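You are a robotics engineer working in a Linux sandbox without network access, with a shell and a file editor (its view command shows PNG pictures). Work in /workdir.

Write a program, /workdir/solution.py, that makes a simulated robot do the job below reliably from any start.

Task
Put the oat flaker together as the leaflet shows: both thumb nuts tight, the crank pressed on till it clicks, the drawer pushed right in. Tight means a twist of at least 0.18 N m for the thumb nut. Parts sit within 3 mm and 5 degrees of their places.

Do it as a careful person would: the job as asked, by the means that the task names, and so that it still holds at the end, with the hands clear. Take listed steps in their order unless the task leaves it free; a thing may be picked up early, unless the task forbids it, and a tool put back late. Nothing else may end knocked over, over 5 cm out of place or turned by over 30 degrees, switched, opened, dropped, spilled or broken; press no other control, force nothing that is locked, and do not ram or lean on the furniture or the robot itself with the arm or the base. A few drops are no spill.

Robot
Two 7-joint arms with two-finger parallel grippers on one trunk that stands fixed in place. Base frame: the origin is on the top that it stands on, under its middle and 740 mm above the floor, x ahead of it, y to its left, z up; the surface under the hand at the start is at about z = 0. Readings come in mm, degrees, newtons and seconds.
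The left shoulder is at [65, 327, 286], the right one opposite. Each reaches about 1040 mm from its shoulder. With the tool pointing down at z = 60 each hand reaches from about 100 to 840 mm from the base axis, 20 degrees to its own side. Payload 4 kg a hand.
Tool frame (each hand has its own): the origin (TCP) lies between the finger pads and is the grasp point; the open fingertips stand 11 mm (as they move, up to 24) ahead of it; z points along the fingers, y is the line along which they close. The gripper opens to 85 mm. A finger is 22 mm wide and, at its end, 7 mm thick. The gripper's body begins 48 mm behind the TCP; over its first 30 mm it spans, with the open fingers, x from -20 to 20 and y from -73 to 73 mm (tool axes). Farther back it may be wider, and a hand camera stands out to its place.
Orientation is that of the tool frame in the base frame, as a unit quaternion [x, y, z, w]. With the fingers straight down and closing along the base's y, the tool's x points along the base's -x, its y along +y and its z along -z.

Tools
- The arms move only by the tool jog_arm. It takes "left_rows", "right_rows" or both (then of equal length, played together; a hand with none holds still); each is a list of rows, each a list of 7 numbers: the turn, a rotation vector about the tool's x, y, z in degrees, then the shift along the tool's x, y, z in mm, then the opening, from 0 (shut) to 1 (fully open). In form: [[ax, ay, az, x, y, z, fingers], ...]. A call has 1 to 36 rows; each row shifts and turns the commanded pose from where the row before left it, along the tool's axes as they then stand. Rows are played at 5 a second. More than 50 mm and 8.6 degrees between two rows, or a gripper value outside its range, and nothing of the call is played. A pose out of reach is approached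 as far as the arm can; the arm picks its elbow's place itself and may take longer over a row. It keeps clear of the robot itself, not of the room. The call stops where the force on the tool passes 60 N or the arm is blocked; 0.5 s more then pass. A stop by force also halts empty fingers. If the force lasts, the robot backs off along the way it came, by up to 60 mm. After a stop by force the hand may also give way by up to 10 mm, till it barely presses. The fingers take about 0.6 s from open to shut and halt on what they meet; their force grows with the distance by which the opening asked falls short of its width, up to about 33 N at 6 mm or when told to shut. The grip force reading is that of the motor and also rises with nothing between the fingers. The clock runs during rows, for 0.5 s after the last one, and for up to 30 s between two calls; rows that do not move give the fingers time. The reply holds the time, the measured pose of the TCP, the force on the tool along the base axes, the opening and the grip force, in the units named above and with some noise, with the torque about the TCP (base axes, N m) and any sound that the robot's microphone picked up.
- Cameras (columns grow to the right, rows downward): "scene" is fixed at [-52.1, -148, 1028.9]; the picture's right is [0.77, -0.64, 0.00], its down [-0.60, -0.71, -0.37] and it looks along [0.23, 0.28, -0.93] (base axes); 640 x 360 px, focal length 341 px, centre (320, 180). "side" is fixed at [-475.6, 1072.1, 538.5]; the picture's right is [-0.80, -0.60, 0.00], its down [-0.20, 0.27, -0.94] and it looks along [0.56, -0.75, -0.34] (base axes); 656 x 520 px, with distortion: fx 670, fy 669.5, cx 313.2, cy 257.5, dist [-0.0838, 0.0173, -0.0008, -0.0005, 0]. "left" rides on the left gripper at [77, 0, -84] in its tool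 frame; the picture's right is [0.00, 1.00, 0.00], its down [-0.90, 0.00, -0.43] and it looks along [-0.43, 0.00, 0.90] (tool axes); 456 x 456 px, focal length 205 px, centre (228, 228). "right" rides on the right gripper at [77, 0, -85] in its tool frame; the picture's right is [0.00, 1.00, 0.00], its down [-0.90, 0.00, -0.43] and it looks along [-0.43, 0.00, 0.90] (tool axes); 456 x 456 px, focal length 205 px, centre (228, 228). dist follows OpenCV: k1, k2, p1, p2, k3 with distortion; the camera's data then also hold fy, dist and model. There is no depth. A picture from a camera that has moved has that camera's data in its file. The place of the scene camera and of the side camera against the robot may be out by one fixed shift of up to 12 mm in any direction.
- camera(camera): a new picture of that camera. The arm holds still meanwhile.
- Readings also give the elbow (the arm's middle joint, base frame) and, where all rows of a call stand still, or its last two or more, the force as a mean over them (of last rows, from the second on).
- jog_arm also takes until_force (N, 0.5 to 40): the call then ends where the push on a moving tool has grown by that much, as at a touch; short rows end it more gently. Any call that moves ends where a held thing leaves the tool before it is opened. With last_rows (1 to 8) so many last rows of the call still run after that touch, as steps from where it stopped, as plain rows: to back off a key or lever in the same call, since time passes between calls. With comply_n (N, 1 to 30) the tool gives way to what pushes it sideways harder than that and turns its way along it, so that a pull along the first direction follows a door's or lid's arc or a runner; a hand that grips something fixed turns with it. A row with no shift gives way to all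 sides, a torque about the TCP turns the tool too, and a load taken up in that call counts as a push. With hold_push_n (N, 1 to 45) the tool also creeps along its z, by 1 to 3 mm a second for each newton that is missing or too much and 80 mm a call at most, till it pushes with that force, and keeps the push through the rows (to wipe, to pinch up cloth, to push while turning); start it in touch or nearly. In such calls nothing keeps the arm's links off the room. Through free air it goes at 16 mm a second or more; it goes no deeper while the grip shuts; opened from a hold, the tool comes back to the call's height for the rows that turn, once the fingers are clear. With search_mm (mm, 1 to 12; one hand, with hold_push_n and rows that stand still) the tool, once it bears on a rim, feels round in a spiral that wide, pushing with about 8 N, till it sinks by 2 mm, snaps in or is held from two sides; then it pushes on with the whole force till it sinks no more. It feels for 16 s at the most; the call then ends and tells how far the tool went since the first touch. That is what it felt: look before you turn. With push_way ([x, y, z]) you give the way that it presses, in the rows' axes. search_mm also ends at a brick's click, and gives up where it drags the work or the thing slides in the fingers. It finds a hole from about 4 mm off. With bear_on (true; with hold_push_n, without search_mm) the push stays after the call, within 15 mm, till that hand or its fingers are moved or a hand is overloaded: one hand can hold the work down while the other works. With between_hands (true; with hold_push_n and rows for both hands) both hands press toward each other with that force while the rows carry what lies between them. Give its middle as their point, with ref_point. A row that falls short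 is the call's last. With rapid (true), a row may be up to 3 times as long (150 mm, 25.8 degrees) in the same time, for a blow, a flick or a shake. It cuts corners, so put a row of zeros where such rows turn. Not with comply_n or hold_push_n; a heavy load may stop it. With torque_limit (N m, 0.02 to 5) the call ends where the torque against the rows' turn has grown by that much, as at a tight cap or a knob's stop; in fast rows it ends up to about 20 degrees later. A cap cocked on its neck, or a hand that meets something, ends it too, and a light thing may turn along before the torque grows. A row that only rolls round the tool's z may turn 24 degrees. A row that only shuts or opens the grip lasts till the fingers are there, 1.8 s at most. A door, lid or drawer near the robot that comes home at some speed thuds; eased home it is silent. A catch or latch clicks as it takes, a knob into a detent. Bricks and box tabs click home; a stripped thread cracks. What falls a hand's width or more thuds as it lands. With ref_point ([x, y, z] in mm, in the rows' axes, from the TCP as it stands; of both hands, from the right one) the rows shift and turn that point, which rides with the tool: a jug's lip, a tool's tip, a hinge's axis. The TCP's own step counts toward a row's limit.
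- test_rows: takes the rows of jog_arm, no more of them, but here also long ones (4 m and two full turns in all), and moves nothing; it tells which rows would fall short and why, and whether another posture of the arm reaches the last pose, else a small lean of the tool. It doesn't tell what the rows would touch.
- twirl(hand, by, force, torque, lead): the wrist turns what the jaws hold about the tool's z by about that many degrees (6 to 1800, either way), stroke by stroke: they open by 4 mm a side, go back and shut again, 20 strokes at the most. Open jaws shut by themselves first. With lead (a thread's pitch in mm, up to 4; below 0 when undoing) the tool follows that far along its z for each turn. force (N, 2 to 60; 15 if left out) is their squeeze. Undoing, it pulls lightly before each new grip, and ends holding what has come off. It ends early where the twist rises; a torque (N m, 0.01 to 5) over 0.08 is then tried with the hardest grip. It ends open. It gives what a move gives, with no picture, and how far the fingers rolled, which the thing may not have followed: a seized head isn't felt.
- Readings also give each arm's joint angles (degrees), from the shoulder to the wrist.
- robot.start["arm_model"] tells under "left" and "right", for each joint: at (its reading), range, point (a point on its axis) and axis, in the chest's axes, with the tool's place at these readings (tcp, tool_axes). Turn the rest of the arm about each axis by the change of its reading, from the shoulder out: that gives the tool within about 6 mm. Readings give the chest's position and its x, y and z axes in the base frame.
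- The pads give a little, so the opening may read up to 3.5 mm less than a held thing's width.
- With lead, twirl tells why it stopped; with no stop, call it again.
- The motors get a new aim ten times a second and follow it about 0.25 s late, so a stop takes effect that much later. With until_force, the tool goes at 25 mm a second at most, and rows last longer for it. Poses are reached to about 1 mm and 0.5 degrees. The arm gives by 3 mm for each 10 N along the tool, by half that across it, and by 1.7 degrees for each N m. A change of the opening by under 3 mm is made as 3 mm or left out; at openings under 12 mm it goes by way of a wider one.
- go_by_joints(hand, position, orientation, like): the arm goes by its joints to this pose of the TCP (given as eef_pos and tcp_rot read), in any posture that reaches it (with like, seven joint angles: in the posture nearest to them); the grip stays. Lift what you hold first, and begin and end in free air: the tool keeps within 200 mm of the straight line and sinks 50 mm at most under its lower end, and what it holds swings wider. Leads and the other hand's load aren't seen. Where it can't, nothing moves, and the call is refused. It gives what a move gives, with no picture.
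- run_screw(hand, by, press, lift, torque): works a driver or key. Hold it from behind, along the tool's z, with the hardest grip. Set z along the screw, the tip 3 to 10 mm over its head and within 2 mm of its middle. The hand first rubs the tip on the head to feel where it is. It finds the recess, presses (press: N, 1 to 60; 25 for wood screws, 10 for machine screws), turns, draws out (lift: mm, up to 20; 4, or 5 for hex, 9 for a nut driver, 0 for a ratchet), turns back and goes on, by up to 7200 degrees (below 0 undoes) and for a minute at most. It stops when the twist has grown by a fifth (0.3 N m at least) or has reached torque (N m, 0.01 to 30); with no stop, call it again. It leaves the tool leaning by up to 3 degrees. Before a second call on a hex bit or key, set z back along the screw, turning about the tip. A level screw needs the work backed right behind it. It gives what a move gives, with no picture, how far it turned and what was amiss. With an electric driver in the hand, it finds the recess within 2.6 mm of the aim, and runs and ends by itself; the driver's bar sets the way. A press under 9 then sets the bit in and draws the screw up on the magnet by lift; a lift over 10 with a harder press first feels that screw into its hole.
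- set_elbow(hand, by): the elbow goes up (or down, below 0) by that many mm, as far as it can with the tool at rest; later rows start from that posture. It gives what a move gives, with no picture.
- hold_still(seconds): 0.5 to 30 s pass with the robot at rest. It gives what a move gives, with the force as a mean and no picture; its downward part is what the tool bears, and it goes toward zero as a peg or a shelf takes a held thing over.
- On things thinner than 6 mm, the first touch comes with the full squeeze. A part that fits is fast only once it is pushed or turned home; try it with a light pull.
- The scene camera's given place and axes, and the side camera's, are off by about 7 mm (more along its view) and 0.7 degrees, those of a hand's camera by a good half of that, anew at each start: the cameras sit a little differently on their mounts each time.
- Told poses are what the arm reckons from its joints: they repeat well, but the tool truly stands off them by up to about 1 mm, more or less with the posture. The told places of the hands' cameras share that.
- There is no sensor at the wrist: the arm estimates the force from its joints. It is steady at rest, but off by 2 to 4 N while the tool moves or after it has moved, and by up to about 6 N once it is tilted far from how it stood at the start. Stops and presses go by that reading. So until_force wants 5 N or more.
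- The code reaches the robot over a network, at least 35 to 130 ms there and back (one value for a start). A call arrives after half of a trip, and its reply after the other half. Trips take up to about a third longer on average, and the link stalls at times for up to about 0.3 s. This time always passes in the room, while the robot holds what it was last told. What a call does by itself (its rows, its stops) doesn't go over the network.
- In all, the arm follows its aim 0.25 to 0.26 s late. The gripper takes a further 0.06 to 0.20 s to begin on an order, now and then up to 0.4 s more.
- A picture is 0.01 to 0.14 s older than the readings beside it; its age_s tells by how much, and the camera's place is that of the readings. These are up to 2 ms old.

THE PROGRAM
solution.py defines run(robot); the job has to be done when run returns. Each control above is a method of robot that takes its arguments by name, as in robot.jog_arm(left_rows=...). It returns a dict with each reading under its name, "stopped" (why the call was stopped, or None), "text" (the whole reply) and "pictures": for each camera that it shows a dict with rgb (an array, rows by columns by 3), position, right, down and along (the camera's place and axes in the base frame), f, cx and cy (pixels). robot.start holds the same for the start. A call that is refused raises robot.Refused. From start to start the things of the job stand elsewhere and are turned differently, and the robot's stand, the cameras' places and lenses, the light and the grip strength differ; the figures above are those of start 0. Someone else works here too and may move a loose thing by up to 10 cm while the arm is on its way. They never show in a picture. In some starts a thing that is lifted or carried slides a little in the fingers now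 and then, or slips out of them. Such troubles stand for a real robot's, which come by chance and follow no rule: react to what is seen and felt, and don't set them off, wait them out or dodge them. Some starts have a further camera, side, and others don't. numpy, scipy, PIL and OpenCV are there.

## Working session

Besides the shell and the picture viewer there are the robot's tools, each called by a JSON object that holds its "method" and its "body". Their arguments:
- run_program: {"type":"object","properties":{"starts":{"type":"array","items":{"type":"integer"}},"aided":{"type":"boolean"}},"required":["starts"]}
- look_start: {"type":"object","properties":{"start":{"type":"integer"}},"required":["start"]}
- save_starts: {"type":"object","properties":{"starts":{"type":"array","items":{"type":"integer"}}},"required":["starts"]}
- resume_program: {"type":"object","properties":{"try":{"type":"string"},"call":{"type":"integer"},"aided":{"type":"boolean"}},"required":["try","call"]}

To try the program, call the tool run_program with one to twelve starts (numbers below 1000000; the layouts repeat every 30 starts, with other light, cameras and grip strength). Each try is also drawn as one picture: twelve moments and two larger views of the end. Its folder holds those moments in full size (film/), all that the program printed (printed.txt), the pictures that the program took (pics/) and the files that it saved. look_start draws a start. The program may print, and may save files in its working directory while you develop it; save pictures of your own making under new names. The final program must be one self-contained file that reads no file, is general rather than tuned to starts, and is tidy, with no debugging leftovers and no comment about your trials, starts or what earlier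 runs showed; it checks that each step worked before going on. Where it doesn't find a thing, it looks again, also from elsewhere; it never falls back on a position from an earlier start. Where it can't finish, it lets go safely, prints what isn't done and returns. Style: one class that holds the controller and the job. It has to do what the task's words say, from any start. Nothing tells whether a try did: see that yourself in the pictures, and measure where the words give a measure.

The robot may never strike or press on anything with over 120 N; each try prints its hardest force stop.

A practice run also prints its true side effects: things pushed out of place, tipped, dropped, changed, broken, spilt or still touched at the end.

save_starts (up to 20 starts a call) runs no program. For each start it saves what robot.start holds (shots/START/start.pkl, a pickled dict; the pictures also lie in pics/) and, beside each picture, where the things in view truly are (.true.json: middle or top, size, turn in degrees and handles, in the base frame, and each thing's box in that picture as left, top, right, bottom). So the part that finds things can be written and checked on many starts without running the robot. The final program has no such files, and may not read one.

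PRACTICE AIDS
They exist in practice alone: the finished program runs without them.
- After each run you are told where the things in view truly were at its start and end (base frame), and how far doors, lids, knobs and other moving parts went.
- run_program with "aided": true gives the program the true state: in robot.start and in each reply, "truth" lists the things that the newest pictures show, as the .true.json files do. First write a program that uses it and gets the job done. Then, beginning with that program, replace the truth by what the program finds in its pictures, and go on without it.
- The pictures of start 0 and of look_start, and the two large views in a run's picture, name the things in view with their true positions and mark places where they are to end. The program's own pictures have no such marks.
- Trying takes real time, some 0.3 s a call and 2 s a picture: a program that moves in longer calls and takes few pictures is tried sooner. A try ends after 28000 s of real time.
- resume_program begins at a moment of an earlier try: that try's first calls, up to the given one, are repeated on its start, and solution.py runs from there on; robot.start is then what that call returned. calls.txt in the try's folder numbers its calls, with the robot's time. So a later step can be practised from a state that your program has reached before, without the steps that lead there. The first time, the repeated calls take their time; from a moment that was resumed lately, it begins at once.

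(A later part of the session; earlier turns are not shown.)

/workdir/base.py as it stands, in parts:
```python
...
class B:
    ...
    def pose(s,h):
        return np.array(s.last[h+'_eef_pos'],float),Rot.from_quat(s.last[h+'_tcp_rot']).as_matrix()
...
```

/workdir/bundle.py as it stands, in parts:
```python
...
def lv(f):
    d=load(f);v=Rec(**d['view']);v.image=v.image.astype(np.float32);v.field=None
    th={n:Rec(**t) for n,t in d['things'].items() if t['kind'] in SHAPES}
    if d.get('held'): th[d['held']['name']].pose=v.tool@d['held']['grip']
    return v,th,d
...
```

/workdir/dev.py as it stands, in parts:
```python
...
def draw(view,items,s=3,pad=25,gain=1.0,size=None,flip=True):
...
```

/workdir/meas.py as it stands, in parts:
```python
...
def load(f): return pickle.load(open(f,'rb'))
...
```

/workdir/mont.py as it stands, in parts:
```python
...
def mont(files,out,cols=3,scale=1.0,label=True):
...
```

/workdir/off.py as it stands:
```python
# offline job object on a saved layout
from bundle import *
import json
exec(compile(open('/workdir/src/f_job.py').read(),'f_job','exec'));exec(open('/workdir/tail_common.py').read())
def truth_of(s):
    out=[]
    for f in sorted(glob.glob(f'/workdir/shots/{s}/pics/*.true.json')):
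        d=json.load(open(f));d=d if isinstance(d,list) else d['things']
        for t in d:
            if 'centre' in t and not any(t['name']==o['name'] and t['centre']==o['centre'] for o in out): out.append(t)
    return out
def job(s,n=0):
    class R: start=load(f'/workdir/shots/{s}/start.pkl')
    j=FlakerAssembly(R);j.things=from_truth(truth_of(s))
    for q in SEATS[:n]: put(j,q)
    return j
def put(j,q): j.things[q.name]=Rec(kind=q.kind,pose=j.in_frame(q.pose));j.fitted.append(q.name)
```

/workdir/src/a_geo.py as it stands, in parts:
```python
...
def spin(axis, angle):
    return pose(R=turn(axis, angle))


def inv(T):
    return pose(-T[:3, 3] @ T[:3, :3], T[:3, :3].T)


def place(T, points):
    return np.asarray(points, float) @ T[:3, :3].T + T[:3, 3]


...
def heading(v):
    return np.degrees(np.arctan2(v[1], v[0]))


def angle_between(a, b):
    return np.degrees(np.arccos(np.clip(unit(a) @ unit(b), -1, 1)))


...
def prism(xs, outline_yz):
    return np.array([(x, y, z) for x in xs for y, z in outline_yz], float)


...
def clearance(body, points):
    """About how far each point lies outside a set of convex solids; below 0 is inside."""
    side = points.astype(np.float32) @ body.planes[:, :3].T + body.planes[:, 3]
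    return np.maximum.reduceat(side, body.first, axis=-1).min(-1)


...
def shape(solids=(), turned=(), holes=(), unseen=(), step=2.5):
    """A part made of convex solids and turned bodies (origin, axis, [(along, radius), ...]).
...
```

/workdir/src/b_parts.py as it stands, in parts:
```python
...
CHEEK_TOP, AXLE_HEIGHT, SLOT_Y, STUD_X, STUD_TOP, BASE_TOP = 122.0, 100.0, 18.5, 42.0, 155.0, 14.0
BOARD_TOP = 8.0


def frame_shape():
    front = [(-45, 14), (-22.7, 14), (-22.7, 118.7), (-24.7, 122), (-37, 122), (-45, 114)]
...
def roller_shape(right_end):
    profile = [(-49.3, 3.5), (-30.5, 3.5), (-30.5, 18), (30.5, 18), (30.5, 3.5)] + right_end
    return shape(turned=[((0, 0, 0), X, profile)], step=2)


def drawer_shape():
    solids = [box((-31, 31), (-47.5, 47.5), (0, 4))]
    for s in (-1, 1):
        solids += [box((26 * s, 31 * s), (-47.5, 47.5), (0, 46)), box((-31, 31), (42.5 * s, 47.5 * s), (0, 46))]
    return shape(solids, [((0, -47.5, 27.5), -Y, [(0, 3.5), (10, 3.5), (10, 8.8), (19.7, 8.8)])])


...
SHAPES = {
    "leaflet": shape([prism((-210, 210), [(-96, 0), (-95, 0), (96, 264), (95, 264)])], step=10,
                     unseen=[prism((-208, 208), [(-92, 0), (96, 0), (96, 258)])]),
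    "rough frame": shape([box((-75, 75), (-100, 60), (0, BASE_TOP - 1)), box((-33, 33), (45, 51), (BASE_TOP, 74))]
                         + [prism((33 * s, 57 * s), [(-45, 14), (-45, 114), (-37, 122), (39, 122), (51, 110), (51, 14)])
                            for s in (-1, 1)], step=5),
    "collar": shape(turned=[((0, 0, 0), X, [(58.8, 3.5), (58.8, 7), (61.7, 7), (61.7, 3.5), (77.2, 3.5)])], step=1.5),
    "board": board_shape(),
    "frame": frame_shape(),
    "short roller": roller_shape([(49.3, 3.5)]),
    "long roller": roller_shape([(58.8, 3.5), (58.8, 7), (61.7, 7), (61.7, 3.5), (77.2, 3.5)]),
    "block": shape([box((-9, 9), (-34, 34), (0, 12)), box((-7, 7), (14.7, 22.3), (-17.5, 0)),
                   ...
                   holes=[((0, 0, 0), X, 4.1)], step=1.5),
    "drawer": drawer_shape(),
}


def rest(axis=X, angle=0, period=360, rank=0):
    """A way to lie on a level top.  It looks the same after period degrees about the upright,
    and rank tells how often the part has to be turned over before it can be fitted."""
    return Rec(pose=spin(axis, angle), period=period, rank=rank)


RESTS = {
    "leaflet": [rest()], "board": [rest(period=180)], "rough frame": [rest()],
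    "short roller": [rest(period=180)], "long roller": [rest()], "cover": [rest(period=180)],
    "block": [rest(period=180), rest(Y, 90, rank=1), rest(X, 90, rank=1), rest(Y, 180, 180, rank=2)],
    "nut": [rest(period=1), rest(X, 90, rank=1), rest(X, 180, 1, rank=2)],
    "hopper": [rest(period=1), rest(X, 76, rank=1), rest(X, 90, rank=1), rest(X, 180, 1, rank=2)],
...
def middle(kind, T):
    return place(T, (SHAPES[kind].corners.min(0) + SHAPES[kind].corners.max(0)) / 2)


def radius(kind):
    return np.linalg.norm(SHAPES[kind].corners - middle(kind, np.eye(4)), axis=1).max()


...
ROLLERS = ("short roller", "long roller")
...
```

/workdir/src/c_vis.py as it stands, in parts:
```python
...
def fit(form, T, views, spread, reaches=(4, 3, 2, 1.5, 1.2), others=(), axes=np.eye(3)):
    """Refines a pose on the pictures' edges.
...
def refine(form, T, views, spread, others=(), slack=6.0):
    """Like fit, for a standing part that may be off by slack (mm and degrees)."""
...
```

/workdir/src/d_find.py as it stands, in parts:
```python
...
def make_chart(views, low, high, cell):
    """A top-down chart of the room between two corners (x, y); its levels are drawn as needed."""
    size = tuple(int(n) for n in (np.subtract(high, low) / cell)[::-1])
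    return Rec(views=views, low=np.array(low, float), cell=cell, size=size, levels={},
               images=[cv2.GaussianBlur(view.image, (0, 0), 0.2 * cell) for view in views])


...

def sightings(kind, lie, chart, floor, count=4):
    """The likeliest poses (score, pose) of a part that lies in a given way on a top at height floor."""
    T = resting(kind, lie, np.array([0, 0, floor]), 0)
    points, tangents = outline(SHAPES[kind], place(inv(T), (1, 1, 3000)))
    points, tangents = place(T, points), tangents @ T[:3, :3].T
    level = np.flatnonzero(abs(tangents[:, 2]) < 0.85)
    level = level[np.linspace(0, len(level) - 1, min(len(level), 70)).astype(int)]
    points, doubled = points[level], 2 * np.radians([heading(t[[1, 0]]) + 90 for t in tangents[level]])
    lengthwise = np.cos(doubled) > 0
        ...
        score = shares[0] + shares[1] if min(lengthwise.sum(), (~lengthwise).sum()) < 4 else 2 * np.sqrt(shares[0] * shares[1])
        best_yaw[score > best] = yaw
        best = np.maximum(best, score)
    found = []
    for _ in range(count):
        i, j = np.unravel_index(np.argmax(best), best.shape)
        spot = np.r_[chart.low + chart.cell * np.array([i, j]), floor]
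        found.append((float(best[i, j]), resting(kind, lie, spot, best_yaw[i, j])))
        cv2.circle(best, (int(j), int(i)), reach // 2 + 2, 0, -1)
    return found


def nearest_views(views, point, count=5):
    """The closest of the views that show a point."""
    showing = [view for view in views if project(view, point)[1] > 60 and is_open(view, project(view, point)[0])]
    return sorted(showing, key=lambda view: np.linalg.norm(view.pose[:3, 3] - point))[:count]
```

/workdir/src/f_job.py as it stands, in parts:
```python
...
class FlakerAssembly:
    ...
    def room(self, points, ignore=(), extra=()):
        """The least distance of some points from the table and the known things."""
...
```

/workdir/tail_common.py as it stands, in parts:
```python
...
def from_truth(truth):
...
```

```bash
cd /workdir && cat > t3.py <<'E'
from bundle import *
exec(open('tail_common.py').read())
def views_of(s,calibrated=True):
    R=f'runs/014_start{s}/';mounts=load(R+'mounts.pkl');V=[]
    for f in sorted(glob.glob(R+'v*.pkl')):
        v,th,d=lv(f);v.pose=v.told@(mounts[d['hand']] if calibrated else np.eye(4));V.append(v)
    return V,from_truth(load(R+'truth.pkl'))
def err(kind,T,tr):
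    k='frame' if kind=='rough frame' else kind
    u=min((u for u in tr.values() if u.kind==k),key=lambda u:np.linalg.norm(middle(kind,T)-middle(kind,u.pose)))
    per=RESTS[kind][0].period
    return np.linalg.norm(middle(kind,T)-middle(kind,u.pose)),abs((heading(T[:3,0])-heading(u.pose[:3,0])+per/2)%per-per/2)
if __name__=='__main__':
  for s in sys.argv[1:]:
    V,tr=views_of(s,False);V=V[:12];charts={}
    for kind,cell in(('rough frame',4),('leaflet',8),('board',4)):
        t=time.time()
        if cell not in charts: charts[cell]=make_chart(V,(-60,-600),(760,660),cell)
        c=sightings(kind,RESTS[kind][0],charts[cell],0);out=[];t=time.time()-t
        for sc,T in c[:4]:
            r=refine(SHAPES[kind],T,nearest_views(V,middle(kind,T)),(5,5,1,.3,.3,3),(),cell*1.5)
            out.append(f'{sc:.2f}/{r.score:.2f}(%.0f,%.0f)'%err(kind,r.pose,tr))
        print(s,f'{kind:12s} {t:.1f}s',' '.join(out),flush=True)
E
(python t3.py 0 1 2 5 9 > tmp/o1.txt 2>&1 &  python t3.py 10 11 13 20 27 > tmp/o2.txt 2>&1; wait); cat tmp/o1.txt tmp/o2.txt | sort -k2,2 -s
```

```text
    out.append(f'{sc:.2f}/{r.score:.2f}(%.0f,%.0f)'%err(kind,r.pose,tr))
                                                    ~~~^^^^^^^^^^^^^^^^
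  File "/workdir/t3.py", line 22, in <module>
  File "/workdir/t3.py", line 10, in err
Traceback (most recent call last):
0 board        0.1s 1.28/0.46(5,0) 1.25/0.51(1,0) 0.83/0.27(217,90) 0.69/0.36(88,0)
1 board        0.1s 1.27/0.52(1,0) 1.25/0.48(3,1) 0.66/0.24(103,0) 0.62/0.22(234,5)
2 board        0.1s 1.22/0.39(8,0) 1.20/0.47(1,0) 0.75/0.28(214,88) 0.50/0.13(373,86)
5 board        0.1s 1.32/0.49(3,0) 1.27/0.47(4,0) 0.67/0.28(92,8) 0.62/0.18(238,9)
9 board        0.1s 1.27/0.47(2,0) 1.22/0.45(6,0) 0.74/0.22(220,0) 0.66/0.12(349,90)
10 board        0.1s 1.15/0.62(2,0) 1.06/0.26(3,2) 0.75/0.43(103,1) 0.64/0.21(221,0)
11 board        0.1s 1.23/0.47(4,0) 1.21/0.42(6,0) 0.71/0.28(220,90) 0.60/0.30(101,13)
13 board        0.1s 1.26/0.40(3,1) 1.21/0.53(1,0) 0.78/0.27(212,85) 0.66/0.14(361,89)
    u=min((u for u in tr.values() if u.kind==k),key=lambda u:np.linalg.norm(middle(kind,T)-middle(kind,u.pose)))
0 leaflet      0.3s 0.75/0.29(40,0) 0.54/0.14(492,16) 0.51/0.20(317,6) 0.49/0.21(330,92)
1 leaflet      0.3s 0.81/0.40(41,0) 0.63/0.67(151,180) 0.43/0.49(426,179) 0.43/0.26(142,106)
2 leaflet      0.3s 0.80/0.32(33,0) 0.48/0.13(576,73) 0.44/0.15(288,8) 0.42/0.20(304,87)
5 leaflet      0.3s 0.79/0.33(42,1) 0.51/0.23(346,3) 0.51/0.20(618,72) 0.45/0.13(411,74)
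9 leaflet      0.3s 0.72/0.26(38,3) 0.52/0.22(503,179) 0.43/0.26(116,107) 0.40/0.13(702,88)
10 leaflet      0.3s 0.67/0.31(12,3) 0.49/0.20(496,3) 0.48/0.21(289,177) 0.43/0.11(577,74)
11 leaflet      0.3s 0.70/0.32(46,0) 0.55/0.60(145,180) 0.55/0.23(322,83) 0.46/0.14(548,173)
13 leaflet      0.3s 0.79/0.30(38,2) 0.50/0.30(258,179) 0.46/0.21(328,4) 0.44/0.12(595,69)
ValueError: min() iterable argument is empty
0 rough frame  0.5s 0.65/0.44(2,0) 0.52/0.15(260,99) 0.42/0.11(276,94) 0.40/0.13(354,2)
1 rough frame  0.5s 0.66/0.44(3,0) 0.41/0.15(455,174) 0.41/0.16(288,93) 0.36/0.14(289,99)
2 rough frame  0.5s 0.60/0.36(4,0) 0.51/0.19(276,105) 0.44/0.18(436,71) 0.41/0.13(280,100)
5 rough frame  0.5s 0.60/0.39(2,2) 0.51/0.21(296,100) 0.42/0.11(299,114) 0.40/0.25(428,74)
9 rough frame  0.5s 0.54/0.26(5,1) 0.47/0.17(287,98) 0.42/0.16(432,82) 0.34/0.16(275,95)
10 rough frame  0.5s 0.54/0.28(272,98) 0.54/0.45(2,0) 0.43/0.18(278,105) 0.39/0.17(440,81)
11 rough frame  0.5s 0.52/0.38(6,0) 0.49/0.22(263,82) 0.39/0.16(451,176) 0.35/0.16(449,177)
13 rough frame  0.5s 0.70/0.44(3,0) 0.48/0.26(247,80) 0.43/0.18(440,101) 0.37/0.27(249,80)
20 rough frame  0.5s 0.66/0.35(1,0) 0.54/0.10(254,98) 0.41/0.15(445,102) 0.35/0.12(374,15)
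```

```bash
cd /workdir && python - <<'E'
from t3 import *
D=[views_of(s) for s in (0,1,5,13)]
def mk(which,top=30,h=264,w=210,bot=-96): return shape([prism((-w,w),[(bot,0),(bot+1,0),(top+1,h),(top,h)])],step=10)
for top in range(-10,100,10):
    print(top,[round(fit(mk(0,top),tr['leaflet'].pose,V[6:12],(1,1,.1,.1,.1,.5),(3,2,1.5,1)).score,2) for V,tr in D])
V,tr=D[0]
mont([draw(v,[(SHAPES['leaflet'],tr['leaflet'].pose)],1,None) for v in (V[6],V[8],V[11])],'tmp/a.png',3)
E
```

```text
-10 [0.32, 0.32, 0.44, 0.42]
0 [0.41, 0.43, 0.43, 0.47]
10 [0.39, 0.35, 0.46, 0.42]
20 [0.43, 0.35, 0.43, 0.49]
30 [0.44, 0.38, 0.45, 0.44]
40 [0.51, 0.47, 0.55, 0.54]
50 [0.54, 0.6, 0.52, 0.63]
60 [0.49, 0.43, 0.51, 0.55]
70 [0.44, 0.38, 0.39, 0.52]
80 [0.45, 0.4, 0.41, 0.51]
90 [0.45, 0.36, 0.43, 0.54]
```

View /workdir/tmp/a.png

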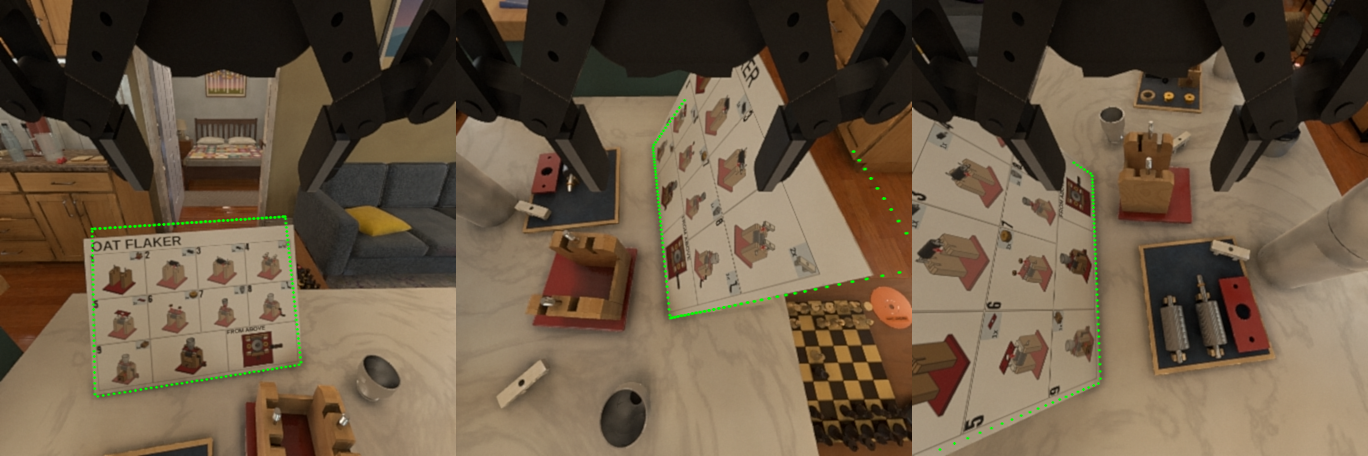

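```bash
cd /workdir && python - <<'E'
p='src/b_parts.py';s=open(p).read()
s=s.replace("[(-96, 0), (-95, 0), (96, 264), (95, 264)]","[(-96, 0), (-95, 0), (48, 264), (47, 264)]").replace("[(-92, 0), (96, 0), (96, 258)]","[(-92, 0), (96, 0), (48, 258)]")
open(p,'w').write(s)
E
cat > t5.py <<'E'
from t3 import *
from off import truth_of
for s in sys.argv[1:]:
    V,tr=views_of(s);tr.update({n:t for n,t in from_truth(truth_of(s)).items() if n not in tr})
    for f in sorted(glob.glob(f'runs/014_start{s}/v*.pkl')):
        for n,t in from_truth(load(f)['truth']).items():
            if not any(u.kind==t.kind and np.linalg.norm((u.pose-t.pose)[:3,3])<5 for u in tr.values()): tr[n+f]=t
    chart=make_chart(V,(-60,-600),(700,660),2.5);big=make_chart(V[:12],(-60,-600),(760,660),8)
    for kind,floors in(('leaflet',[0]),('drawer',[0,8]),('hopper',[0,8]),('cover',[0,8,18]),('short roller',[0,9]),('crank',[0,8]),('block',[0,8]),('nut',[0,8])):
        t=time.time();ch=big if kind=='leaflet' else chart
        c=[x+(k,) for k,lie in enumerate(RESTS[kind]) for fl in floors for x in sightings(kind,lie,ch,fl)]
        c.sort(key=lambda x:-x[0]);out=[];t=time.time()-t;t1=time.time()
        for sc,T,k in c[:12]:
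            r=refine(SHAPES[kind],T,nearest_views(V,middle(kind,T)),(3,3,2,.5,.5,3),(),ch.cell*1.5)
            e=min(np.linalg.norm(middle(kind,r.pose)-middle(kind,u.pose)) for u in tr.values() if u.kind==kind or kind in ROLLERS and u.kind in ROLLERS)
            out.append((sc,r.score,e,k))
        out.sort(key=lambda x:-x[0]-2*x[1])
        print(s,f'{kind:12s} {t:.1f}+{time.time()-t1:.1f}s',' '.join('%.2f/%.2f(%.0f,%d)'%o for o in out if o[2]<3.5)[:46],'|',' '.join('%.2f/%.2f(%.0f,%d)'%o for o in out if o[2]>=3.5)[:50],flush=True)
E
(python t5.py 0 1 2 5 9 > tmp/o1.txt 2>&1 &  python t5.py 10 11 13 20 27 > tmp/o2.txt 2>&1; wait); cat tmp/o1.txt tmp/o2.txt | sort -k2,2 -s
```

```text
0 block        0.7+0.5s 1.14/0.68(1,0) 1.09/0.66(0,0) 0.73/0.68(1,0) 0 | 0.88/0.36(280,0) 0.67/0.32(275,0) 0.58/0.27(192,1)
1 block        0.7+0.5s 1.19/0.81(2,0) 0.98/0.75(1,0) 0.75/0.81(2,0) 0 | 0.69/0.36(140,0) 0.63/0.34(628,0) 0.62/0.31(498,1)
2 block        0.7+0.5s 1.12/0.84(1,0) 0.78/0.84(1,0) 0.85/0.39(3,0) | 0.90/0.37(5,0) 0.73/0.41(193,0) 0.58/0.36(514,1) 0
5 block        0.7+0.5s 1.22/0.62(1,0) 1.05/0.65(2,0) 0.59/0.65(2,0) 0 | 0.62/0.39(533,1) 0.66/0.29(270,0) 0.55/0.33(533,1)
9 block        0.7+0.4s 1.26/0.79(1,0) 0.81/0.79(1,0) 1.10/0.55(1,0) | 0.65/0.48(4,0) 0.73/0.25(113,0) 0.61/0.29(438,1) 0
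10 block        0.7+0.5s 1.09/0.80(1,0) 0.73/0.80(1,0) 0.88/0.49(3,0) 0 | 0.67/0.26(173,0) 0.54/0.30(168,0) 0.60/0.24(645,0)
11 block        0.7+0.5s 1.17/0.82(1,0) 0.86/0.82(1,0) 0.97/0.73(1,0) 0 | 0.69/0.29(124,0) 0.63/0.33(137,0) 0.60/0.34(460,1)
13 block        0.7+0.5s 0.59/0.76(1,3) | 0.80/0.42(4,0) 0.71/0.44(4,0) 0.68/0.40(112,0) 0.5
20 block        0.7+0.5s 1.15/0.67(1,0) 0.98/0.73(1,0) 0.85/0.67(1,0) 0 | 0.76/0.30(167,0) 0.64/0.28(162,0) 0.60/0.30(517,1)
27 block        0.7+0.5s 1.16/0.65(1,0) 0.94/0.67(1,0) 0.64/0.66(1,0) | 0.78/0.28(11,0) 0.74/0.30(213,0) 0.59/0.30(208,0) 
0 cover        0.7+0.6s 1.30/0.66(1,0) 0.96/0.66(1,0) | 0.78/0.35(743,0) 0.73/0.35(743,0) 0.76/0.32(692,0)
1 cover        0.7+0.5s 1.36/0.73(1,0) 1.01/0.74(1,0) 0.65/0.73(1,0) | 0.77/0.34(800,0) 0.76/0.34(800,0) 0.65/0.37(687,0)
2 cover        0.7+0.5s 1.35/0.72(1,0) 1.02/0.72(1,0) 0.71/0.72(1,0) | 0.75/0.35(747,0) 0.66/0.35(46,0) 0.68/0.33(617,0) 
5 cover        0.7+0.5s 1.40/0.56(2,0) 1.04/0.56(3,0) | 0.76/0.37(753,0) 0.66/0.38(782,0) 0.67/0.38(782,0)
9 cover        0.7+0.5s 1.41/0.72(0,0) 1.01/0.72(0,0) 0.68/0.66(1,0) | 0.73/0.33(775,0) 0.68/0.34(617,0) 0.73/0.32(739,0)
10 cover        0.7+0.5s 1.37/0.83(2,0) 1.03/0.83(2,0) | 0.69/0.37(20,0) 0.69/0.35(774,0) 0.72/0.33(44,0) 0
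11 cover        0.7+0.5s 1.36/0.85(1,0) 1.02/0.85(1,0) | 0.75/0.38(752,0) 0.65/0.36(44,0) 0.68/0.34(654,0) 
13 cover        0.7+0.5s 1.33/0.83(1,0) 1.01/0.83(1,0) | 0.72/0.32(20,0) 0.72/0.31(716,0) 0.70/0.31(748,0) 
20 cover        0.7+0.5s 1.46/0.61(1,0) 1.07/0.61(1,0) | 0.77/0.31(738,0) 0.77/0.28(21,0) 0.71/0.30(608,0) 
27 cover        0.7+0.5s 1.39/0.64(1,0) 1.02/0.64(1,0) | 0.67/0.36(745,0) 0.71/0.32(736,0) 0.77/0.29(777,0)
0 crank        1.2+0.9s 1.02/0.50(3,0) | 0.77/0.32(9,0) 0.71/0.25(737,0) 0.60/0.28(44,0) 0.
1 crank        1.1+0.8s 1.09/0.67(2,0) 0.87/0.68(2,0) | 0.62/0.35(42,0) 0.61/0.33(817,0) 0.72/0.25(787,0) 
2 crank        1.1+0.8s 1.06/0.68(2,0) 0.79/0.67(2,0) | 0.76/0.24(753,0) 0.69/0.26(681,1) 0.64/0.27(773,0)
5 crank        1.2+0.9s 1.02/0.68(1,0) 0.81/0.67(1,0) | 0.61/0.32(44,0) 0.72/0.25(770,0) 0.60/0.29(37,1) 0
9 crank        1.2+0.8s 1.04/0.56(3,0) 0.78/0.56(3,0) | 0.69/0.26(763,0) 0.61/0.28(45,0) 0.60/0.26(694,0) 
10 crank        1.2+0.9s 0.92/0.56(2,0) 0.70/0.57(2,0) | 0.70/0.28(762,0) 0.61/0.31(665,0) 0.57/0.31(45,0) 
11 crank        1.2+0.8s 1.13/0.66(2,0) 0.84/0.66(2,0) | 0.65/0.38(796,0) 0.72/0.29(768,0) 0.62/0.28(727,1)
13 crank        1.1+0.8s 1.12/0.62(2,0) 0.84/0.61(2,0) | 0.59/0.35(753,0) 0.73/0.27(733,0) 0.64/0.26(35,1) 
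20 crank        1.1+0.9s 1.08/0.57(1,0) 0.80/0.57(1,0) | 0.80/0.24(679,1) 0.73/0.23(752,0) 0.66/0.25(679,0)
27 crank        1.1+0.8s 1.04/0.54(3,0) 0.82/0.54(3,0) | 0.68/0.29(495,1) 0.68/0.24(764,0) 0.64/0.26(172,1)
0 drawer       12.5+1.2s 1.27/0.69(1,0) 1.16/0.60(1,4) 0.87/0.41(2,3) | 1.12/0.64(20,0) 1.12/0.47(22,4) 0.87/0.38(19,2) 0.
1 drawer       13.1+1.2s 1.25/0.80(1,0) | 1.16/0.76(20,0) 1.16/0.75(20,4) 1.15/0.75(20,4) 0.
2 drawer       12.8+1.1s  | 1.28/0.78(20,0) 1.16/0.78(20,0) 1.15/0.78(20,4) 1.
5 drawer       12.6+1.2s 1.29/0.83(1,0) 1.17/0.83(1,0) | 1.20/0.79(19,4) 1.19/0.56(20,4) 0.79/0.41(20,3) 0.
9 drawer       12.5+1.0s 1.32/0.73(1,0) 1.21/0.73(1,0) 0.83/0.30(2,3) | 1.21/0.68(20,4) 1.21/0.45(21,4) 0.67/0.37(24,3) 0.
10 drawer       12.6+1.1s 1.21/0.70(1,4) | 1.31/0.72(21,0) 1.18/0.72(21,0) 1.17/0.37(22,4) 0.
11 drawer       12.8+1.1s  | 1.26/0.74(19,0) 1.17/0.72(19,4) 1.12/0.74(19,0) 1.
13 drawer       12.8+1.1s 1.28/0.72(1,0) 1.13/0.73(1,0) | 1.18/0.70(20,4) 1.14/0.49(21,4) 0.85/0.39(22,3) 0.
20 drawer       12.3+1.1s  | 1.27/0.70(20,0) 1.17/0.70(20,0) 1.18/0.66(20,4) 1.
27 drawer       12.0+1.1s 1.27/0.69(1,0) | 1.20/0.65(20,4) 1.16/0.65(21,0) 1.14/0.41(23,4) 0.
0 hopper       5.8+0.9s 1.47/0.54(1,0) 1.10/0.53(1,0) | 0.90/0.29(353,2) 0.88/0.22(358,1) 0.87/0.21(340,2)
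1 hopper       5.6+0.8s 1.50/0.61(1,0) 1.03/0.61(1,0) | 0.94/0.29(305,2) 0.89/0.28(299,2) 0.85/0.25(318,1)
2 hopper       5.6+0.8s 1.45/0.66(1,0) 0.94/0.63(1,0) | 0.90/0.24(324,2) 0.85/0.26(321,2) 0.81/0.21(333,1)
5 hopper       5.6+0.9s 1.42/0.79(1,0) 1.08/0.69(2,0) | 0.87/0.35(102,2) 0.90/0.32(103,2) 0.83/0.30(91,1) 
9 hopper       5.5+0.9s 1.50/0.60(1,0) 0.85/0.50(2,0) | 0.94/0.28(311,2) 0.92/0.28(309,2) 0.86/0.18(312,1)
10 hopper       5.8+0.9s 1.34/0.66(1,0) 0.93/0.50(3,0) | 0.96/0.23(159,2) 0.92/0.23(160,2) 0.85/0.21(171,1)
11 hopper       5.6+0.8s 1.56/0.67(0,0) 1.15/0.67(1,0) | 0.93/0.28(311,2) 0.90/0.27(313,2) 0.86/0.23(328,1)
13 hopper       5.5+0.9s 1.61/0.51(1,0) 1.23/0.51(1,0) | 0.95/0.28(228,2) 0.93/0.28(231,2) 0.87/0.19(228,1)
20 hopper       5.4+0.8s 1.44/0.54(1,0) 1.13/0.54(1,0) | 0.90/0.32(203,2) 0.95/0.29(203,2) 0.86/0.19(209,1)
27 hopper       5.4+1.0s 1.45/0.54(1,0) | 0.93/0.28(6,0) 0.86/0.28(265,2) 0.89/0.25(265,2) 0
0 leaflet      0.1+0.5s  | 0.91/0.81(4,0) 0.85/0.36(194,0) 0.74/0.40(142,0) 0
1 leaflet      0.1+0.5s 1.05/0.86(3,0) | 0.93/0.15(287,0) 0.83/0.12(257,0) 0.80/0.11(477,0)
2 leaflet      0.1+0.5s  | 0.99/0.85(5,0) 0.89/0.23(335,0) 0.79/0.14(376,0) 0
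5 leaflet      0.1+0.4s  | 0.89/0.84(4,0) 0.88/0.25(179,0) 0.83/0.17(255,0) 0
9 leaflet      0.1+0.4s  | 0.87/0.77(4,0) 0.88/0.22(248,0) 0.89/0.11(170,0) 0
10 leaflet      0.1+0.4s  | 0.86/0.84(5,0) 0.81/0.18(219,0) 0.83/0.12(439,0) 0
11 leaflet      0.1+0.4s  | 0.81/0.86(4,0) 0.93/0.16(278,0) 0.85/0.09(244,0) 0
13 leaflet      0.1+0.4s  | 0.82/0.45(109,0) 0.84/0.31(346,0) 0.91/0.25(164,0)
20 leaflet      0.1+0.4s  | 0.86/0.92(5,0) 0.81/0.10(192,0) 0.83/0.09(391,0) 0
27 leaflet      0.1+0.4s  | 0.91/0.87(4,0) 0.81/0.28(348,0) 0.79/0.11(607,0) 0
0 nut          0.2+0.5s 1.30/0.67(1,0) 1.26/0.64(1,0) 0.91/0.66(0,0) 0 | 1.25/0.56(63,0) 1.24/0.56(63,0) 1.12/0.45(5,2) 1.1
1 nut          0.2+0.5s 1.29/0.82(1,0) 0.98/0.82(1,0) 1.16/0.64(1,0) 0 | 1.25/0.60(62,0) 1.23/0.60(62,0) 1.13/0.54(4,2) 1.1
2 nut          0.2+0.5s 1.32/0.80(1,0) 1.27/0.79(1,0) 0.91/0.79(1,0) 0 | 1.26/0.56(63,0) 1.11/0.53(4,2) 1.10/0.53(4,2) 1.19
5 nut          0.2+0.5s 1.28/0.82(1,0) 1.27/0.75(1,0) 0.98/0.82(1,0) 0 | 1.27/0.57(63,0) 1.24/0.53(63,0) 1.13/0.53(5,2) 1.1
9 nut          0.2+0.5s 1.29/0.68(0,0) 1.29/0.66(0,0) 0.95/0.68(1,0) 0 | 1.29/0.57(63,0) 1.25/0.57(63,0) 1.14/0.49(618,0) 1
10 nut          0.2+0.5s 1.27/0.65(1,0) 1.20/0.66(1,0) 0.89/0.65(1,0) 0 | 1.07/0.58(618,0) 0.80/0.58(618,0) 1.10/0.42(5,2) 1
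11 nut          0.2+0.5s 1.23/0.80(1,0) 1.20/0.80(1,0) 0.85/0.80(1,0) 0 | 1.22/0.56(63,0) 1.06/0.59(626,0) 1.19/0.49(62,0) 1
13 nut          0.2+0.5s 1.23/0.66(1,0) 1.23/0.63(1,0) 0.92/0.64(1,0) 0 | 1.22/0.55(63,0) 1.18/0.56(63,0) 1.07/0.60(594,0) 1
20 nut          0.2+0.5s 1.25/0.69(0,0) 1.20/0.69(0,0) 0.87/0.69(1,0) 0 | 1.30/0.58(63,0) 1.24/0.57(63,0) 1.19/0.42(63,2) 1.
27 nut          0.2+0.5s 1.28/0.62(1,0) 1.26/0.60(1,0) 0.96/0.62(1,0) 0 | 1.25/0.56(63,0) 1.22/0.48(63,0) 1.17/0.42(63,2) 1.
0 short roller 0.2+0.4s 0.70/0.65(1,0) 0.48/0.62(1,0) | 0.47/0.32(299,0) 0.52/0.28(296,0) 0.41/0.23(354,0)
1 short roller 0.2+0.4s 0.64/0.71(1,0) 0.47/0.68(1,0) | 0.54/0.33(321,0) 0.48/0.32(321,0) 0.44/0.27(750,0)
2 short roller 0.2+0.4s 0.65/0.68(0,0) 0.50/0.66(1,0) | 0.51/0.36(308,0) 0.46/0.34(307,0) 0.40/0.29(364,0)
5 short roller 0.2+0.4s 0.63/0.56(1,0) 0.45/0.57(1,0) 0.39/0.56(1,0) | 0.55/0.28(271,0) 0.44/0.27(325,0) 0.43/0.27(270,0)
9 short roller 0.2+0.4s 0.74/0.68(0,0) 0.58/0.66(0,0) | 0.63/0.30(328,0) 0.55/0.26(322,0) 0.47/0.25(382,0)
10 short roller 0.2+0.4s 0.69/0.74(2,0) 0.43/0.75(2,0) 0.48/0.71(2,0) | 0.59/0.28(295,0) 0.53/0.28(294,0) 0.48/0.29(352,0)
11 short roller 0.2+0.4s 0.73/0.79(1,0) 0.56/0.76(1,0) 0.42/0.79(1,0) | 0.59/0.37(299,0) 0.50/0.33(297,0) 0.45/0.33(355,0)
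13 short roller 0.2+0.4s 0.74/0.72(1,0) 0.65/0.75(1,0) | 0.39/0.46(6,0) 0.46/0.33(244,0) 0.43/0.24(789,0) 0
20 short roller 0.2+0.4s 0.60/0.54(1,0) 0.43/0.55(1,0) | 0.66/0.29(276,0) 0.58/0.26(274,0) 0.48/0.31(336,0)
27 short roller 0.2+0.4s 0.60/0.58(1,0) | 0.61/0.29(347,0) 0.47/0.26(403,0) 0.55/0.22(343,0)
```

```bash
cd /workdir && python - <<'E'
p='src/b_parts.py';s=open(p).read()
s=s.replace('''    "collar": shape(turned=[((0, 0, 0), X, [(58.8, 3.5), (58.8, 7), (61.7, 7), (61.7, 3.5), (77.2, 3.5)])], step=1.5),\n''','')
s=s.replace('''roller_shape([(58.8, 3.5), (58.8, 7), (61.7, 7), (61.7, 3.5), (77.2, 3.5)])''','roller_shape(CRANK_END)')
s=s.replace('''BOARD_TOP = 8.0
''','''BOARD_TOP = 8.0
CRANK_END = [(58.8, 3.5), (58.8, 7), (61.7, 7), (61.7, 3.5), (77.2, 3.5)]
KNOB = ((0, -47.5, 27.5), -Y, [(0, 3.5), (10, 3.5), (10, 8.8), (19.7, 8.8)])
''')
s=s.replace("shape(solids, [((0, -47.5, 27.5), -Y, [(0, 3.5), (10, 3.5), (10, 8.8), (19.7, 8.8)])])","shape(solids, [KNOB])")
s=s.replace('''    "drawer": drawer_shape(),
}
''','''    "drawer": drawer_shape(),
}

# The small details that tell a part from its look-alikes, or one of its ends from the other.
MARKS = {
    "long roller": shape(turned=[((0, 0, 0), X, CRANK_END)], step=1.5),
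    "nut": shape(turned=[((0, 0, 0), Z, [(16.5, 3.9), (16.8, 3.9)])], step=1.2),
    "drawer": shape(turned=[KNOB], step=1.5),
}
''')
s=s.replace('''"block": [rest(period=180), rest(Y, 90''','''"block": [rest(period=180), rest(X, 12), rest(Y, 90''')
open(p,'w').write(s)
p='src/d_find.py';s=open(p).read()
s=s.replace("floor, count=4):","floor, count=8):").replace("reach // 2 + 2, 0, -1)","min(reach // 2 + 2, 8), 0, -1)")
s+='''

def overlap(a, b):
    """Whether two things would take up the same room."""
    if np.linalg.norm(middle(a.kind, a.pose) - middle(b.kind, b.pose)) > radius(a.kind) + radius(b.kind):
        return False
    for one, other in ((a, b), (b, a)):
        centre = middle(one.kind, np.eye(4))
        inner = np.vstack([centre + k * (SHAPES[one.kind].points - centre) for k in (0.6, 0.9)])
        inner = inner[clearance(SHAPES[one.kind].body, inner) < 0]
        if (clearance(SHAPES[other.kind].body, place(inv(other.pose) @ one.pose, inner)) < -1).mean() > 0.1:
            return True
    return False


def screens(things, T):
    """The things that may hide something at T, as fit() takes them."""
    return [(SHAPES[t.kind], t.pose, 0.3) for t in things if np.linalg.norm((t.pose - T)[:2, 3]) < 190]


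def rated(kind, seen, views, others):
    """A fit, with the part's telling detail weighed into its score."""
    seen.kind = kind
    seen.score *= min(seen.count / 60, 1)
    if kind in MARKS:
        mark = fit(MARKS[kind], seen.pose, views, [0.2] * 6, (1.5, 1), [(SHAPES[kind], seen.pose, 0.6), *others])
        if mark.count >= 12:
            seen.score = 0.7 * seen.score + 0.3 * min(mark.score, seen.score + 0.1)
    return seen


def examine(kind, T, views, others, slack):
    """Refines and rates a pose at which a thing may be lying."""
    return rated(kind, refine(SHAPES[kind], T, views, (4, 4, 0.7, 0.4, 0.4, 3), others, slack), views, others)


def examine_tipped(seen, views, others):
    """The same sighting, or a clearly better one in which the part is propped up on something."""
    centre = middle(seen.kind, seen.pose)
    tips = [pose(centre) @ spin(axis, 9) @ pose(-centre) @ seen.pose for axis in (0 * X, X, -X, Y, -Y)]
    fits = [fit(SHAPES[seen.kind], T, views, (4, 4, 4, 7, 7, 4), (4, 3, 2, 1.5, 1.2, 1), others) for T in tips]
    best = rated(seen.kind, max(fits, key=lambda f: f.score), views, others)
    best.score -= 0.06
    return best if best.score > seen.score else seen


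def search(kind, chart, floors, things, guesses=(), upset=True):
    """The sightings of a kind of thing that leave room for the known things, best first.

    upset tells whether it may also be lying on its side or upside down.
    """
    lies = [lie for lie in RESTS[kind] if upset or not lie.rank]
    found = [s for lie in lies for floor in floors for s in sightings(kind, lie, chart, floor)]
    poses = [T for _, T in sorted(found, key=lambda s: -s[0])]

    def free(T):
        return not any(overlap(Rec(kind=kind, pose=T), thing) for thing in things)

    def setting(T):
        return nearest_views(chart.views, middle(kind, T)), screens(things, T)

    poses = list(itertools.islice(filter(free, poses), 16))
    if kind in ("long roller", "drawer"):
        poses += [T @ spin(Z, 180) for T in poses[:6]]
    seen = [examine(kind, T, *setting(T), 1.5 * chart.cell) for T in [*guesses, *poses] if len(setting(T)[0]) > 1]
    seen.sort(key=lambda s: -s.score)
    if radius(kind) < 100:
        seen[:4] = [examine_tipped(s, *setting(s.pose)) for s in seen[:4]]
    return sorted((s for s in seen if free(s.pose)), key=lambda s: -s.score)

'''
open(p,'w').write(s)
E
cat > t5.py <<'E'
from t3 import *
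from off import truth_of
for s in sys.argv[1:]:
    V,tr=views_of(s);U=views_of(s,False)[0][:12];tr.update({n:t for n,t in from_truth(truth_of(s)).items() if n not in tr})
    for f in sorted(glob.glob(f'runs/014_start{s}/v*.pkl')):
        for n,t in from_truth(load(f)['truth']).items():
            if not any(u.kind==t.kind and np.linalg.norm((u.pose-t.pose)[:3,3])<5 for u in tr.values()): tr[n+f]=t
    ch={2.5:make_chart(V,(-60,-600),(700,660),2.5),4:make_chart(U,(-60,-600),(760,660),4),8:make_chart(U,(-60,-600),(760,660),8)};things=[]
    for kind,cell,floors in[('board',4,[0])]*2+[('rough frame',4,[0]),('leaflet',8,[0]),('drawer',2.5,[0,8]),('hopper',2.5,[0,8]),('cover',2.5,[0,8,18]),('long roller',2.5,[0,9]),('short roller',2.5,[0,9]),('crank',2.5,[0,8])]+[('block',2.5,[0,8])]*2+[('nut',2.5,[0,8])]*2:
        t=time.time();c=search(kind,ch[cell],floors,things,upset=kind in('block','nut'));b=c[0];things.append(b)
        E=[(x.score,)+err(kind,x.pose,tr) for x in c];bad=[e for e in E if e[1]>cell*2.4 or e[2]>10]
        print(s,f'{kind:12s} {time.time()-t:.1f}s %.2f(%.0f,%.0f)'%E[0],'tilt %.0f'%angle_between(b.pose[:3,2],Z),'| %.2f(%.0f,%.0f)'%bad[0] if bad else '',flush=True)
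E
(python t5.py 0 1 2 5 9 > tmp/o1.txt 2>&1 &  python t5.py 10 11 13 20 27 > tmp/o2.txt 2>&1; wait); cat tmp/o1.txt tmp/o2.txt | python -c "
import sys,collections
d=collections.defaultdict(list)
for l in sys.stdin:
    s,r=l.rstrip().split(' ',1);d[r[:12]].append(s+':'+r[12:].replace('tilt ','t').split('s ',1)[-1])
for k,v in d.items(): print(k,'; '.join(v))
"; head -14 tmp/o1.txt | cut -c1-22
```

```text
board        0:0.51(1,0) t1 | 0.30(85,0); 0:0.46(3,0) t2 | 0.27(217,90); 1:0.52(1,0) t1 | 0.24(223,4); 1:0.48(2,0) t0 | 0.24(223,4); 2:0.48(1,0) t1 | 0.35(68,2); 2:0.40(7,0) t1 | 0.28(214,88); 5:0.50(2,0) t1 | 0.28(92,8); 5:0.47(2,0) t1 | 0.28(92,8); 9:0.48(2,0) t1 | 0.29(20,90); 9:0.46(2,0) t1 | 0.25(100,7); 10:0.62(2,0) t0 | 0.43(103,1); 10:0.26(2,2) t1 | 0.22(393,3); 11:0.47(4,0) t0 | 0.32(76,2); 11:0.43(4,0) t2 | 0.28(220,90); 13:0.52(1,0) t0 | 0.41(62,1); 13:0.40(3,1) t0 | 0.28(211,85); 20:0.46(6,0) t1 | 0.30(29,0); 20:0.41(3,0) t1 | 0.24(210,81); 27:0.37(2,1) t0 | 0.24(545,90); 27:0.36(4,0) t0 | 0.24(545,90)
rough frame  0:0.44(2,0) t0 | 0.30(45,179); 1:0.44(3,0) t0 | 0.27(44,180); 2:0.36(4,0) t1 | 0.25(41,179); 5:0.39(2,1) t1 | 0.28(47,179); 9:0.27(5,1) t0; 10:0.45(2,1) t0 | 0.18(40,1); 11:0.38(6,0) t0 | 0.20(35,2); 13:0.44(3,0) t1 | 0.31(43,180); 20:0.35(1,0) t1 | 0.22(44,180); 27:0.33(7,0) t0 | 0.17(30,1)
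leaflet      0:0.71(4,1) t2 | 0.27(120,1); 1:0.84(3,0) t2 | 0.51(102,179); 2:0.66(6,0) t1 | 0.24(67,3); 5:0.68(5,0) t2 | 0.39(61,0); 9:0.47(4,0) t1 | 0.12(431,99); 10:0.60(12,0) t1 | 0.09(460,83); 11:0.18(844,80) t0 | 0.18(844,80); 13:0.43(114,2) t1 | 0.43(114,2); 20:0.64(4,0) t1 | 0.18(764,81); 27:0.65(110,179) t1 | 0.65(110,179)
drawer       0:0.65(1,0) t0 | 0.50(20,180); 1:0.72(1,0) t0 | 0.57(20,180); 2:0.73(0,0) t0 | 0.64(20,180); 5:0.78(1,0) t0 | 0.64(19,180); 9:0.67(1,0) t0 | 0.57(20,180); 10:0.69(1,1) t0 | 0.55(21,179); 11:0.73(0,0) t0 | 0.58(19,180); 13:0.66(1,0) t1 | 0.55(20,180); 20:0.68(1,0) t1 | 0.54(20,180); 27:0.64(1,0) t1 | 0.49(20,180)
hopper       0:0.54(1,0) t0 | 0.17(370,0); 1:0.61(1,0) t0 | 0.17(536,0); 2:0.66(1,0) t0 | 0.18(379,0); 5:0.80(1,0) t0 | 0.17(533,0); 9:0.60(1,0) t0 | 0.18(411,0); 10:0.66(0,0) t0 | 0.19(408,0); 11:0.67(0,0) t0 | 0.21(250,0); 13:0.51(1,0) t0 | 0.21(792,0); 20:0.54(1,0) t0 | 0.18(117,0); 27:0.54(1,0) t0 | 0.20(377,0)
cover        0:0.66(1,0) t0 | 0.41(602,14); 1:0.73(1,0) t0 | 0.34(45,0); 2:0.72(1,0) t1 | 0.35(46,0); 5:0.55(2,0) t1 | 0.43(629,84); 9:0.72(0,0) t1 | 0.35(45,0); 10:0.83(1,0) t0 | 0.33(44,0); 11:0.85(1,0) t1 | 0.37(44,0); 13:0.83(1,0) t0 | 0.34(45,0); 20:0.61(1,0) t0 | 0.32(738,0); 27:0.64(1,0) t0 | 0.25(741,1)
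long roller  0:0.54(1,0) t0 | 0.38(66,180); 1:0.63(1,0) t0 | 0.40(66,180); 2:0.64(1,0) t0 | 0.38(67,180); 5:0.56(1,0) t0 | 0.34(27,179); 9:0.66(0,1) t0 | 0.40(66,179); 10:0.70(1,0) t1 | 0.44(67,180); 11:0.74(1,0) t0 | 0.50(67,180); 13:0.66(1,0) t0 | 0.44(27,180); 20:0.53(1,0) t0 | 0.32(66,180); 27:0.57(1,0) t0 | 0.35(67,180)
short roller 0:0.65(1,0) t0 | 0.26(915,6); 1:0.71(1,0) t0 | 0.29(751,1); 2:0.68(0,0) t0 | 0.23(755,4); 5:0.56(1,0) t0 | 0.23(627,79); 9:0.68(0,0) t0 | 0.21(764,5); 10:0.74(2,0) t0 | 0.23(145,14); 11:0.79(1,0) t0 | 0.37(24,0); 13:0.72(1,0) t0 | 0.25(697,0); 20:0.55(1,0) t0 | 0.20(762,0); 27:0.58(1,0) t0 | 0.29(347,6)
crank        0:0.49(3,1) t90 | 0.36(107,90); 1:0.68(2,0) t90 | 0.37(751,89); 2:0.68(2,0) t89 | 0.33(18,0); 5:0.68(1,1) t90 | 0.36(732,84); 9:0.56(3,0) t90 | 0.37(722,88); 10:0.57(2,0) t90 | 0.45(721,89); 11:0.66(2,0) t90 | 0.38(786,3); 13:0.62(2,0) t90 | 0.36(693,90); 20:0.57(1,1) t90 | 0.31(15,1); 27:0.54(3,0) t90 | 0.29(496,8)
block        0:0.67(1,1) t0 | 0.29(11,0); 0:0.66(0,0) t0 | 0.28(279,59); 1:0.83(1,0) t0 | 0.31(137,90); 1:0.76(1,0) t0 | 0.31(137,90); 2:0.84(1,0) t0 | 0.37(11,0); 2:0.77(1,0) t12 | 0.35(190,71); 5:0.65(2,0) t1 | 0.33(533,57); 5:0.62(1,0) t0 | 0.33(533,57); 9:0.81(1,0) t0 | 0.27(106,3); 9:0.55(1,0) t0 | 0.27(106,3); 10:0.86(1,0) t12 | 0.41(8,0); 10:0.81(1,0) t0 | 0.27(169,66); 11:0.83(1,0) t0 | 0.32(126,84); 11:0.73(1,0) t0 | 0.38(128,86); 13:0.82(1,0) t12 | 0.39(115,2); 13:0.76(1,1) t180 | 0.40(114,2); 20:0.73(1,0) t1 | 0.26(636,27); 20:0.67(1,0) t0 | 0.26(636,27); 27:0.67(1,0) t0 | 0.30(11,1); 27:0.65(1,1) t0 | 0.30(11,1)
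nut          0:0.67(1,0) t1 | 0.41(62,0); 0:0.67(1,0) t1 | 0.41(62,0); 1:0.85(1,0) t0 | 0.48(62,0); 1:0.66(1,0) t1 | 0.48(62,0); 2:0.83(1,0) t0 | 0.45(62,0); 2:0.82(1,0) t0 | 0.45(62,0); 5:0.85(1,0) t0 | 0.46(63,0); 5:0.77(1,0) t0 | 0.46(63,0); 9:0.70(0,0) t0 | 0.48(62,0); 9:0.69(0,0) t0 | 0.48(62,0); 10:0.70(1,0) t0 | 0.36(587,0); 10:0.68(1,0) t1 | 0.36(587,0); 11:0.82(1,0) t0 | 0.45(62,0); 11:0.82(1,0) t0 | 0.45(62,0); 13:0.68(1,0) t0 | 0.29(63,0); 13:0.66(1,0) t1 | 0.29(63,0); 20:0.72(0,0) t0 | 0.32(63,0); 20:0.71(0,0) t0 | 0.32(63,0); 27:0.63(1,0) t1 | 0.43(63,0); 27:0.62(1,0) t0 | 0.43(63,0)
0 board        0.8s 0.
0 board        0.4s 0.
0 rough frame  0.7s 0.
0 leaflet      0.4s 0.
0 drawer       6.4s 0.
0 hopper       2.7s 0.
0 cover        4.2s 0.
0 long roller  4.3s 0.
0 short roller 1.2s 0.
0 crank        4.3s 0.
0 block        4.9s 0.
0 block        2.7s 0.
0 nut          2.1s 0.
0 nut          1.8s 0.
```

```bash
cd /workdir && python - <<'E'
from t3 import *
import re
src=open('src/d_find.py').read().replace("min(reach // 2 + 2, 8)","min(reach // 2 + 2, int(20 / chart.cell) + 1)");exec(src)
for s in (0,1,2,5,9,10,11,13,27):
    U,tr=views_of(s,False);U=U[:12];kind='leaflet'
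    if kind not in tr: continue
    for cell in (8,):
        ch=make_chart(U,(-60,-600),(760,660),cell);c=sightings(kind,RESTS[kind][0],ch,0,60)
        E=[(i,round(sc,2),*np.round(err(kind,T,tr)).tolist()) for i,(sc,T) in enumerate(c)]
        R=sorted([(round((r:=examine(kind,T,nearest_views(U,middle(kind,T)),(),12)).score,2),r.count,i,*np.round(err(kind,r.pose,tr)).tolist()) for i,(sc,T) in enumerate(c)],reverse=True)
        print(s,cell,E[0],[e for e in E if e[2]<25 and e[3]<10][:1],R[0],[r for r in R if r[3]>20][:2])
E
```

```text
0 8 (0, 0.85, 9.0, 4.0) [(0, 0.85, 9.0, 4.0)] (0.92, 88, 37, 104.0, 179.0) [(0.92, 88, 37, 104.0, 179.0), (0.39, 238, 45, 172.0, 179.0)]
1 8 (0, 1.04, 8.0, 5.0) [(0, 1.04, 8.0, 5.0)] (0.84, 495, 0, 3.0, 0.0) [(0.6, 243, 42, 108.0, 180.0), (0.55, 253, 26, 101.0, 178.0)]
2 8 (0, 0.95, 5.0, 2.0) [(0, 0.95, 5.0, 2.0)] (0.66, 465, 0, 6.0, 0.0) [(0.41, 88, 50, 574.0, 177.0), (0.37, 225, 10, 122.0, 179.0)]
5 8 (0, 0.95, 174.0, 94.0) [(6, 0.84, 6.0, 1.0)] (0.68, 490, 6, 5.0, 0.0) [(0.56, 205, 54, 96.0, 180.0), (0.5, 221, 21, 118.0, 179.0)]
9 8 (0, 0.89, 14.0, 6.0) [(0, 0.89, 14.0, 6.0)] (0.47, 583, 0, 4.0, 0.0) [(0.36, 220, 39, 103.0, 179.0), (0.34, 230, 16, 111.0, 179.0)]
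10 8 (0, 0.92, 366.0, 96.0) [(2, 0.85, 24.0, 4.0)] (0.6, 565, 2, 12.0, 0.0) [(0.45, 217, 58, 110.0, 179.0), (0.42, 221, 21, 114.0, 180.0)]
11 8 (0, 0.93, 281.0, 176.0) [(14, 0.74, 24.0, 6.0)] (0.63, 399, 14, 9.0, 2.0) [(0.37, 252, 42, 337.0, 180.0), (0.29, 317, 23, 476.0, 180.0)]
13 8 (0, 0.9, 170.0, 94.0) [(11, 0.77, 3.0, 3.0)] (0.59, 453, 11, 5.0, 0.0) [(0.43, 492, 8, 114.0, 2.0), (0.42, 244, 50, 157.0, 179.0)]
27 8 (0, 0.88, 6.0, 0.0) [(0, 0.88, 6.0, 0.0)] (0.65, 156, 8, 110.0, 179.0) [(0.65, 156, 8, 110.0, 179.0), (0.41, 143, 47, 627.0, 13.0)]
```

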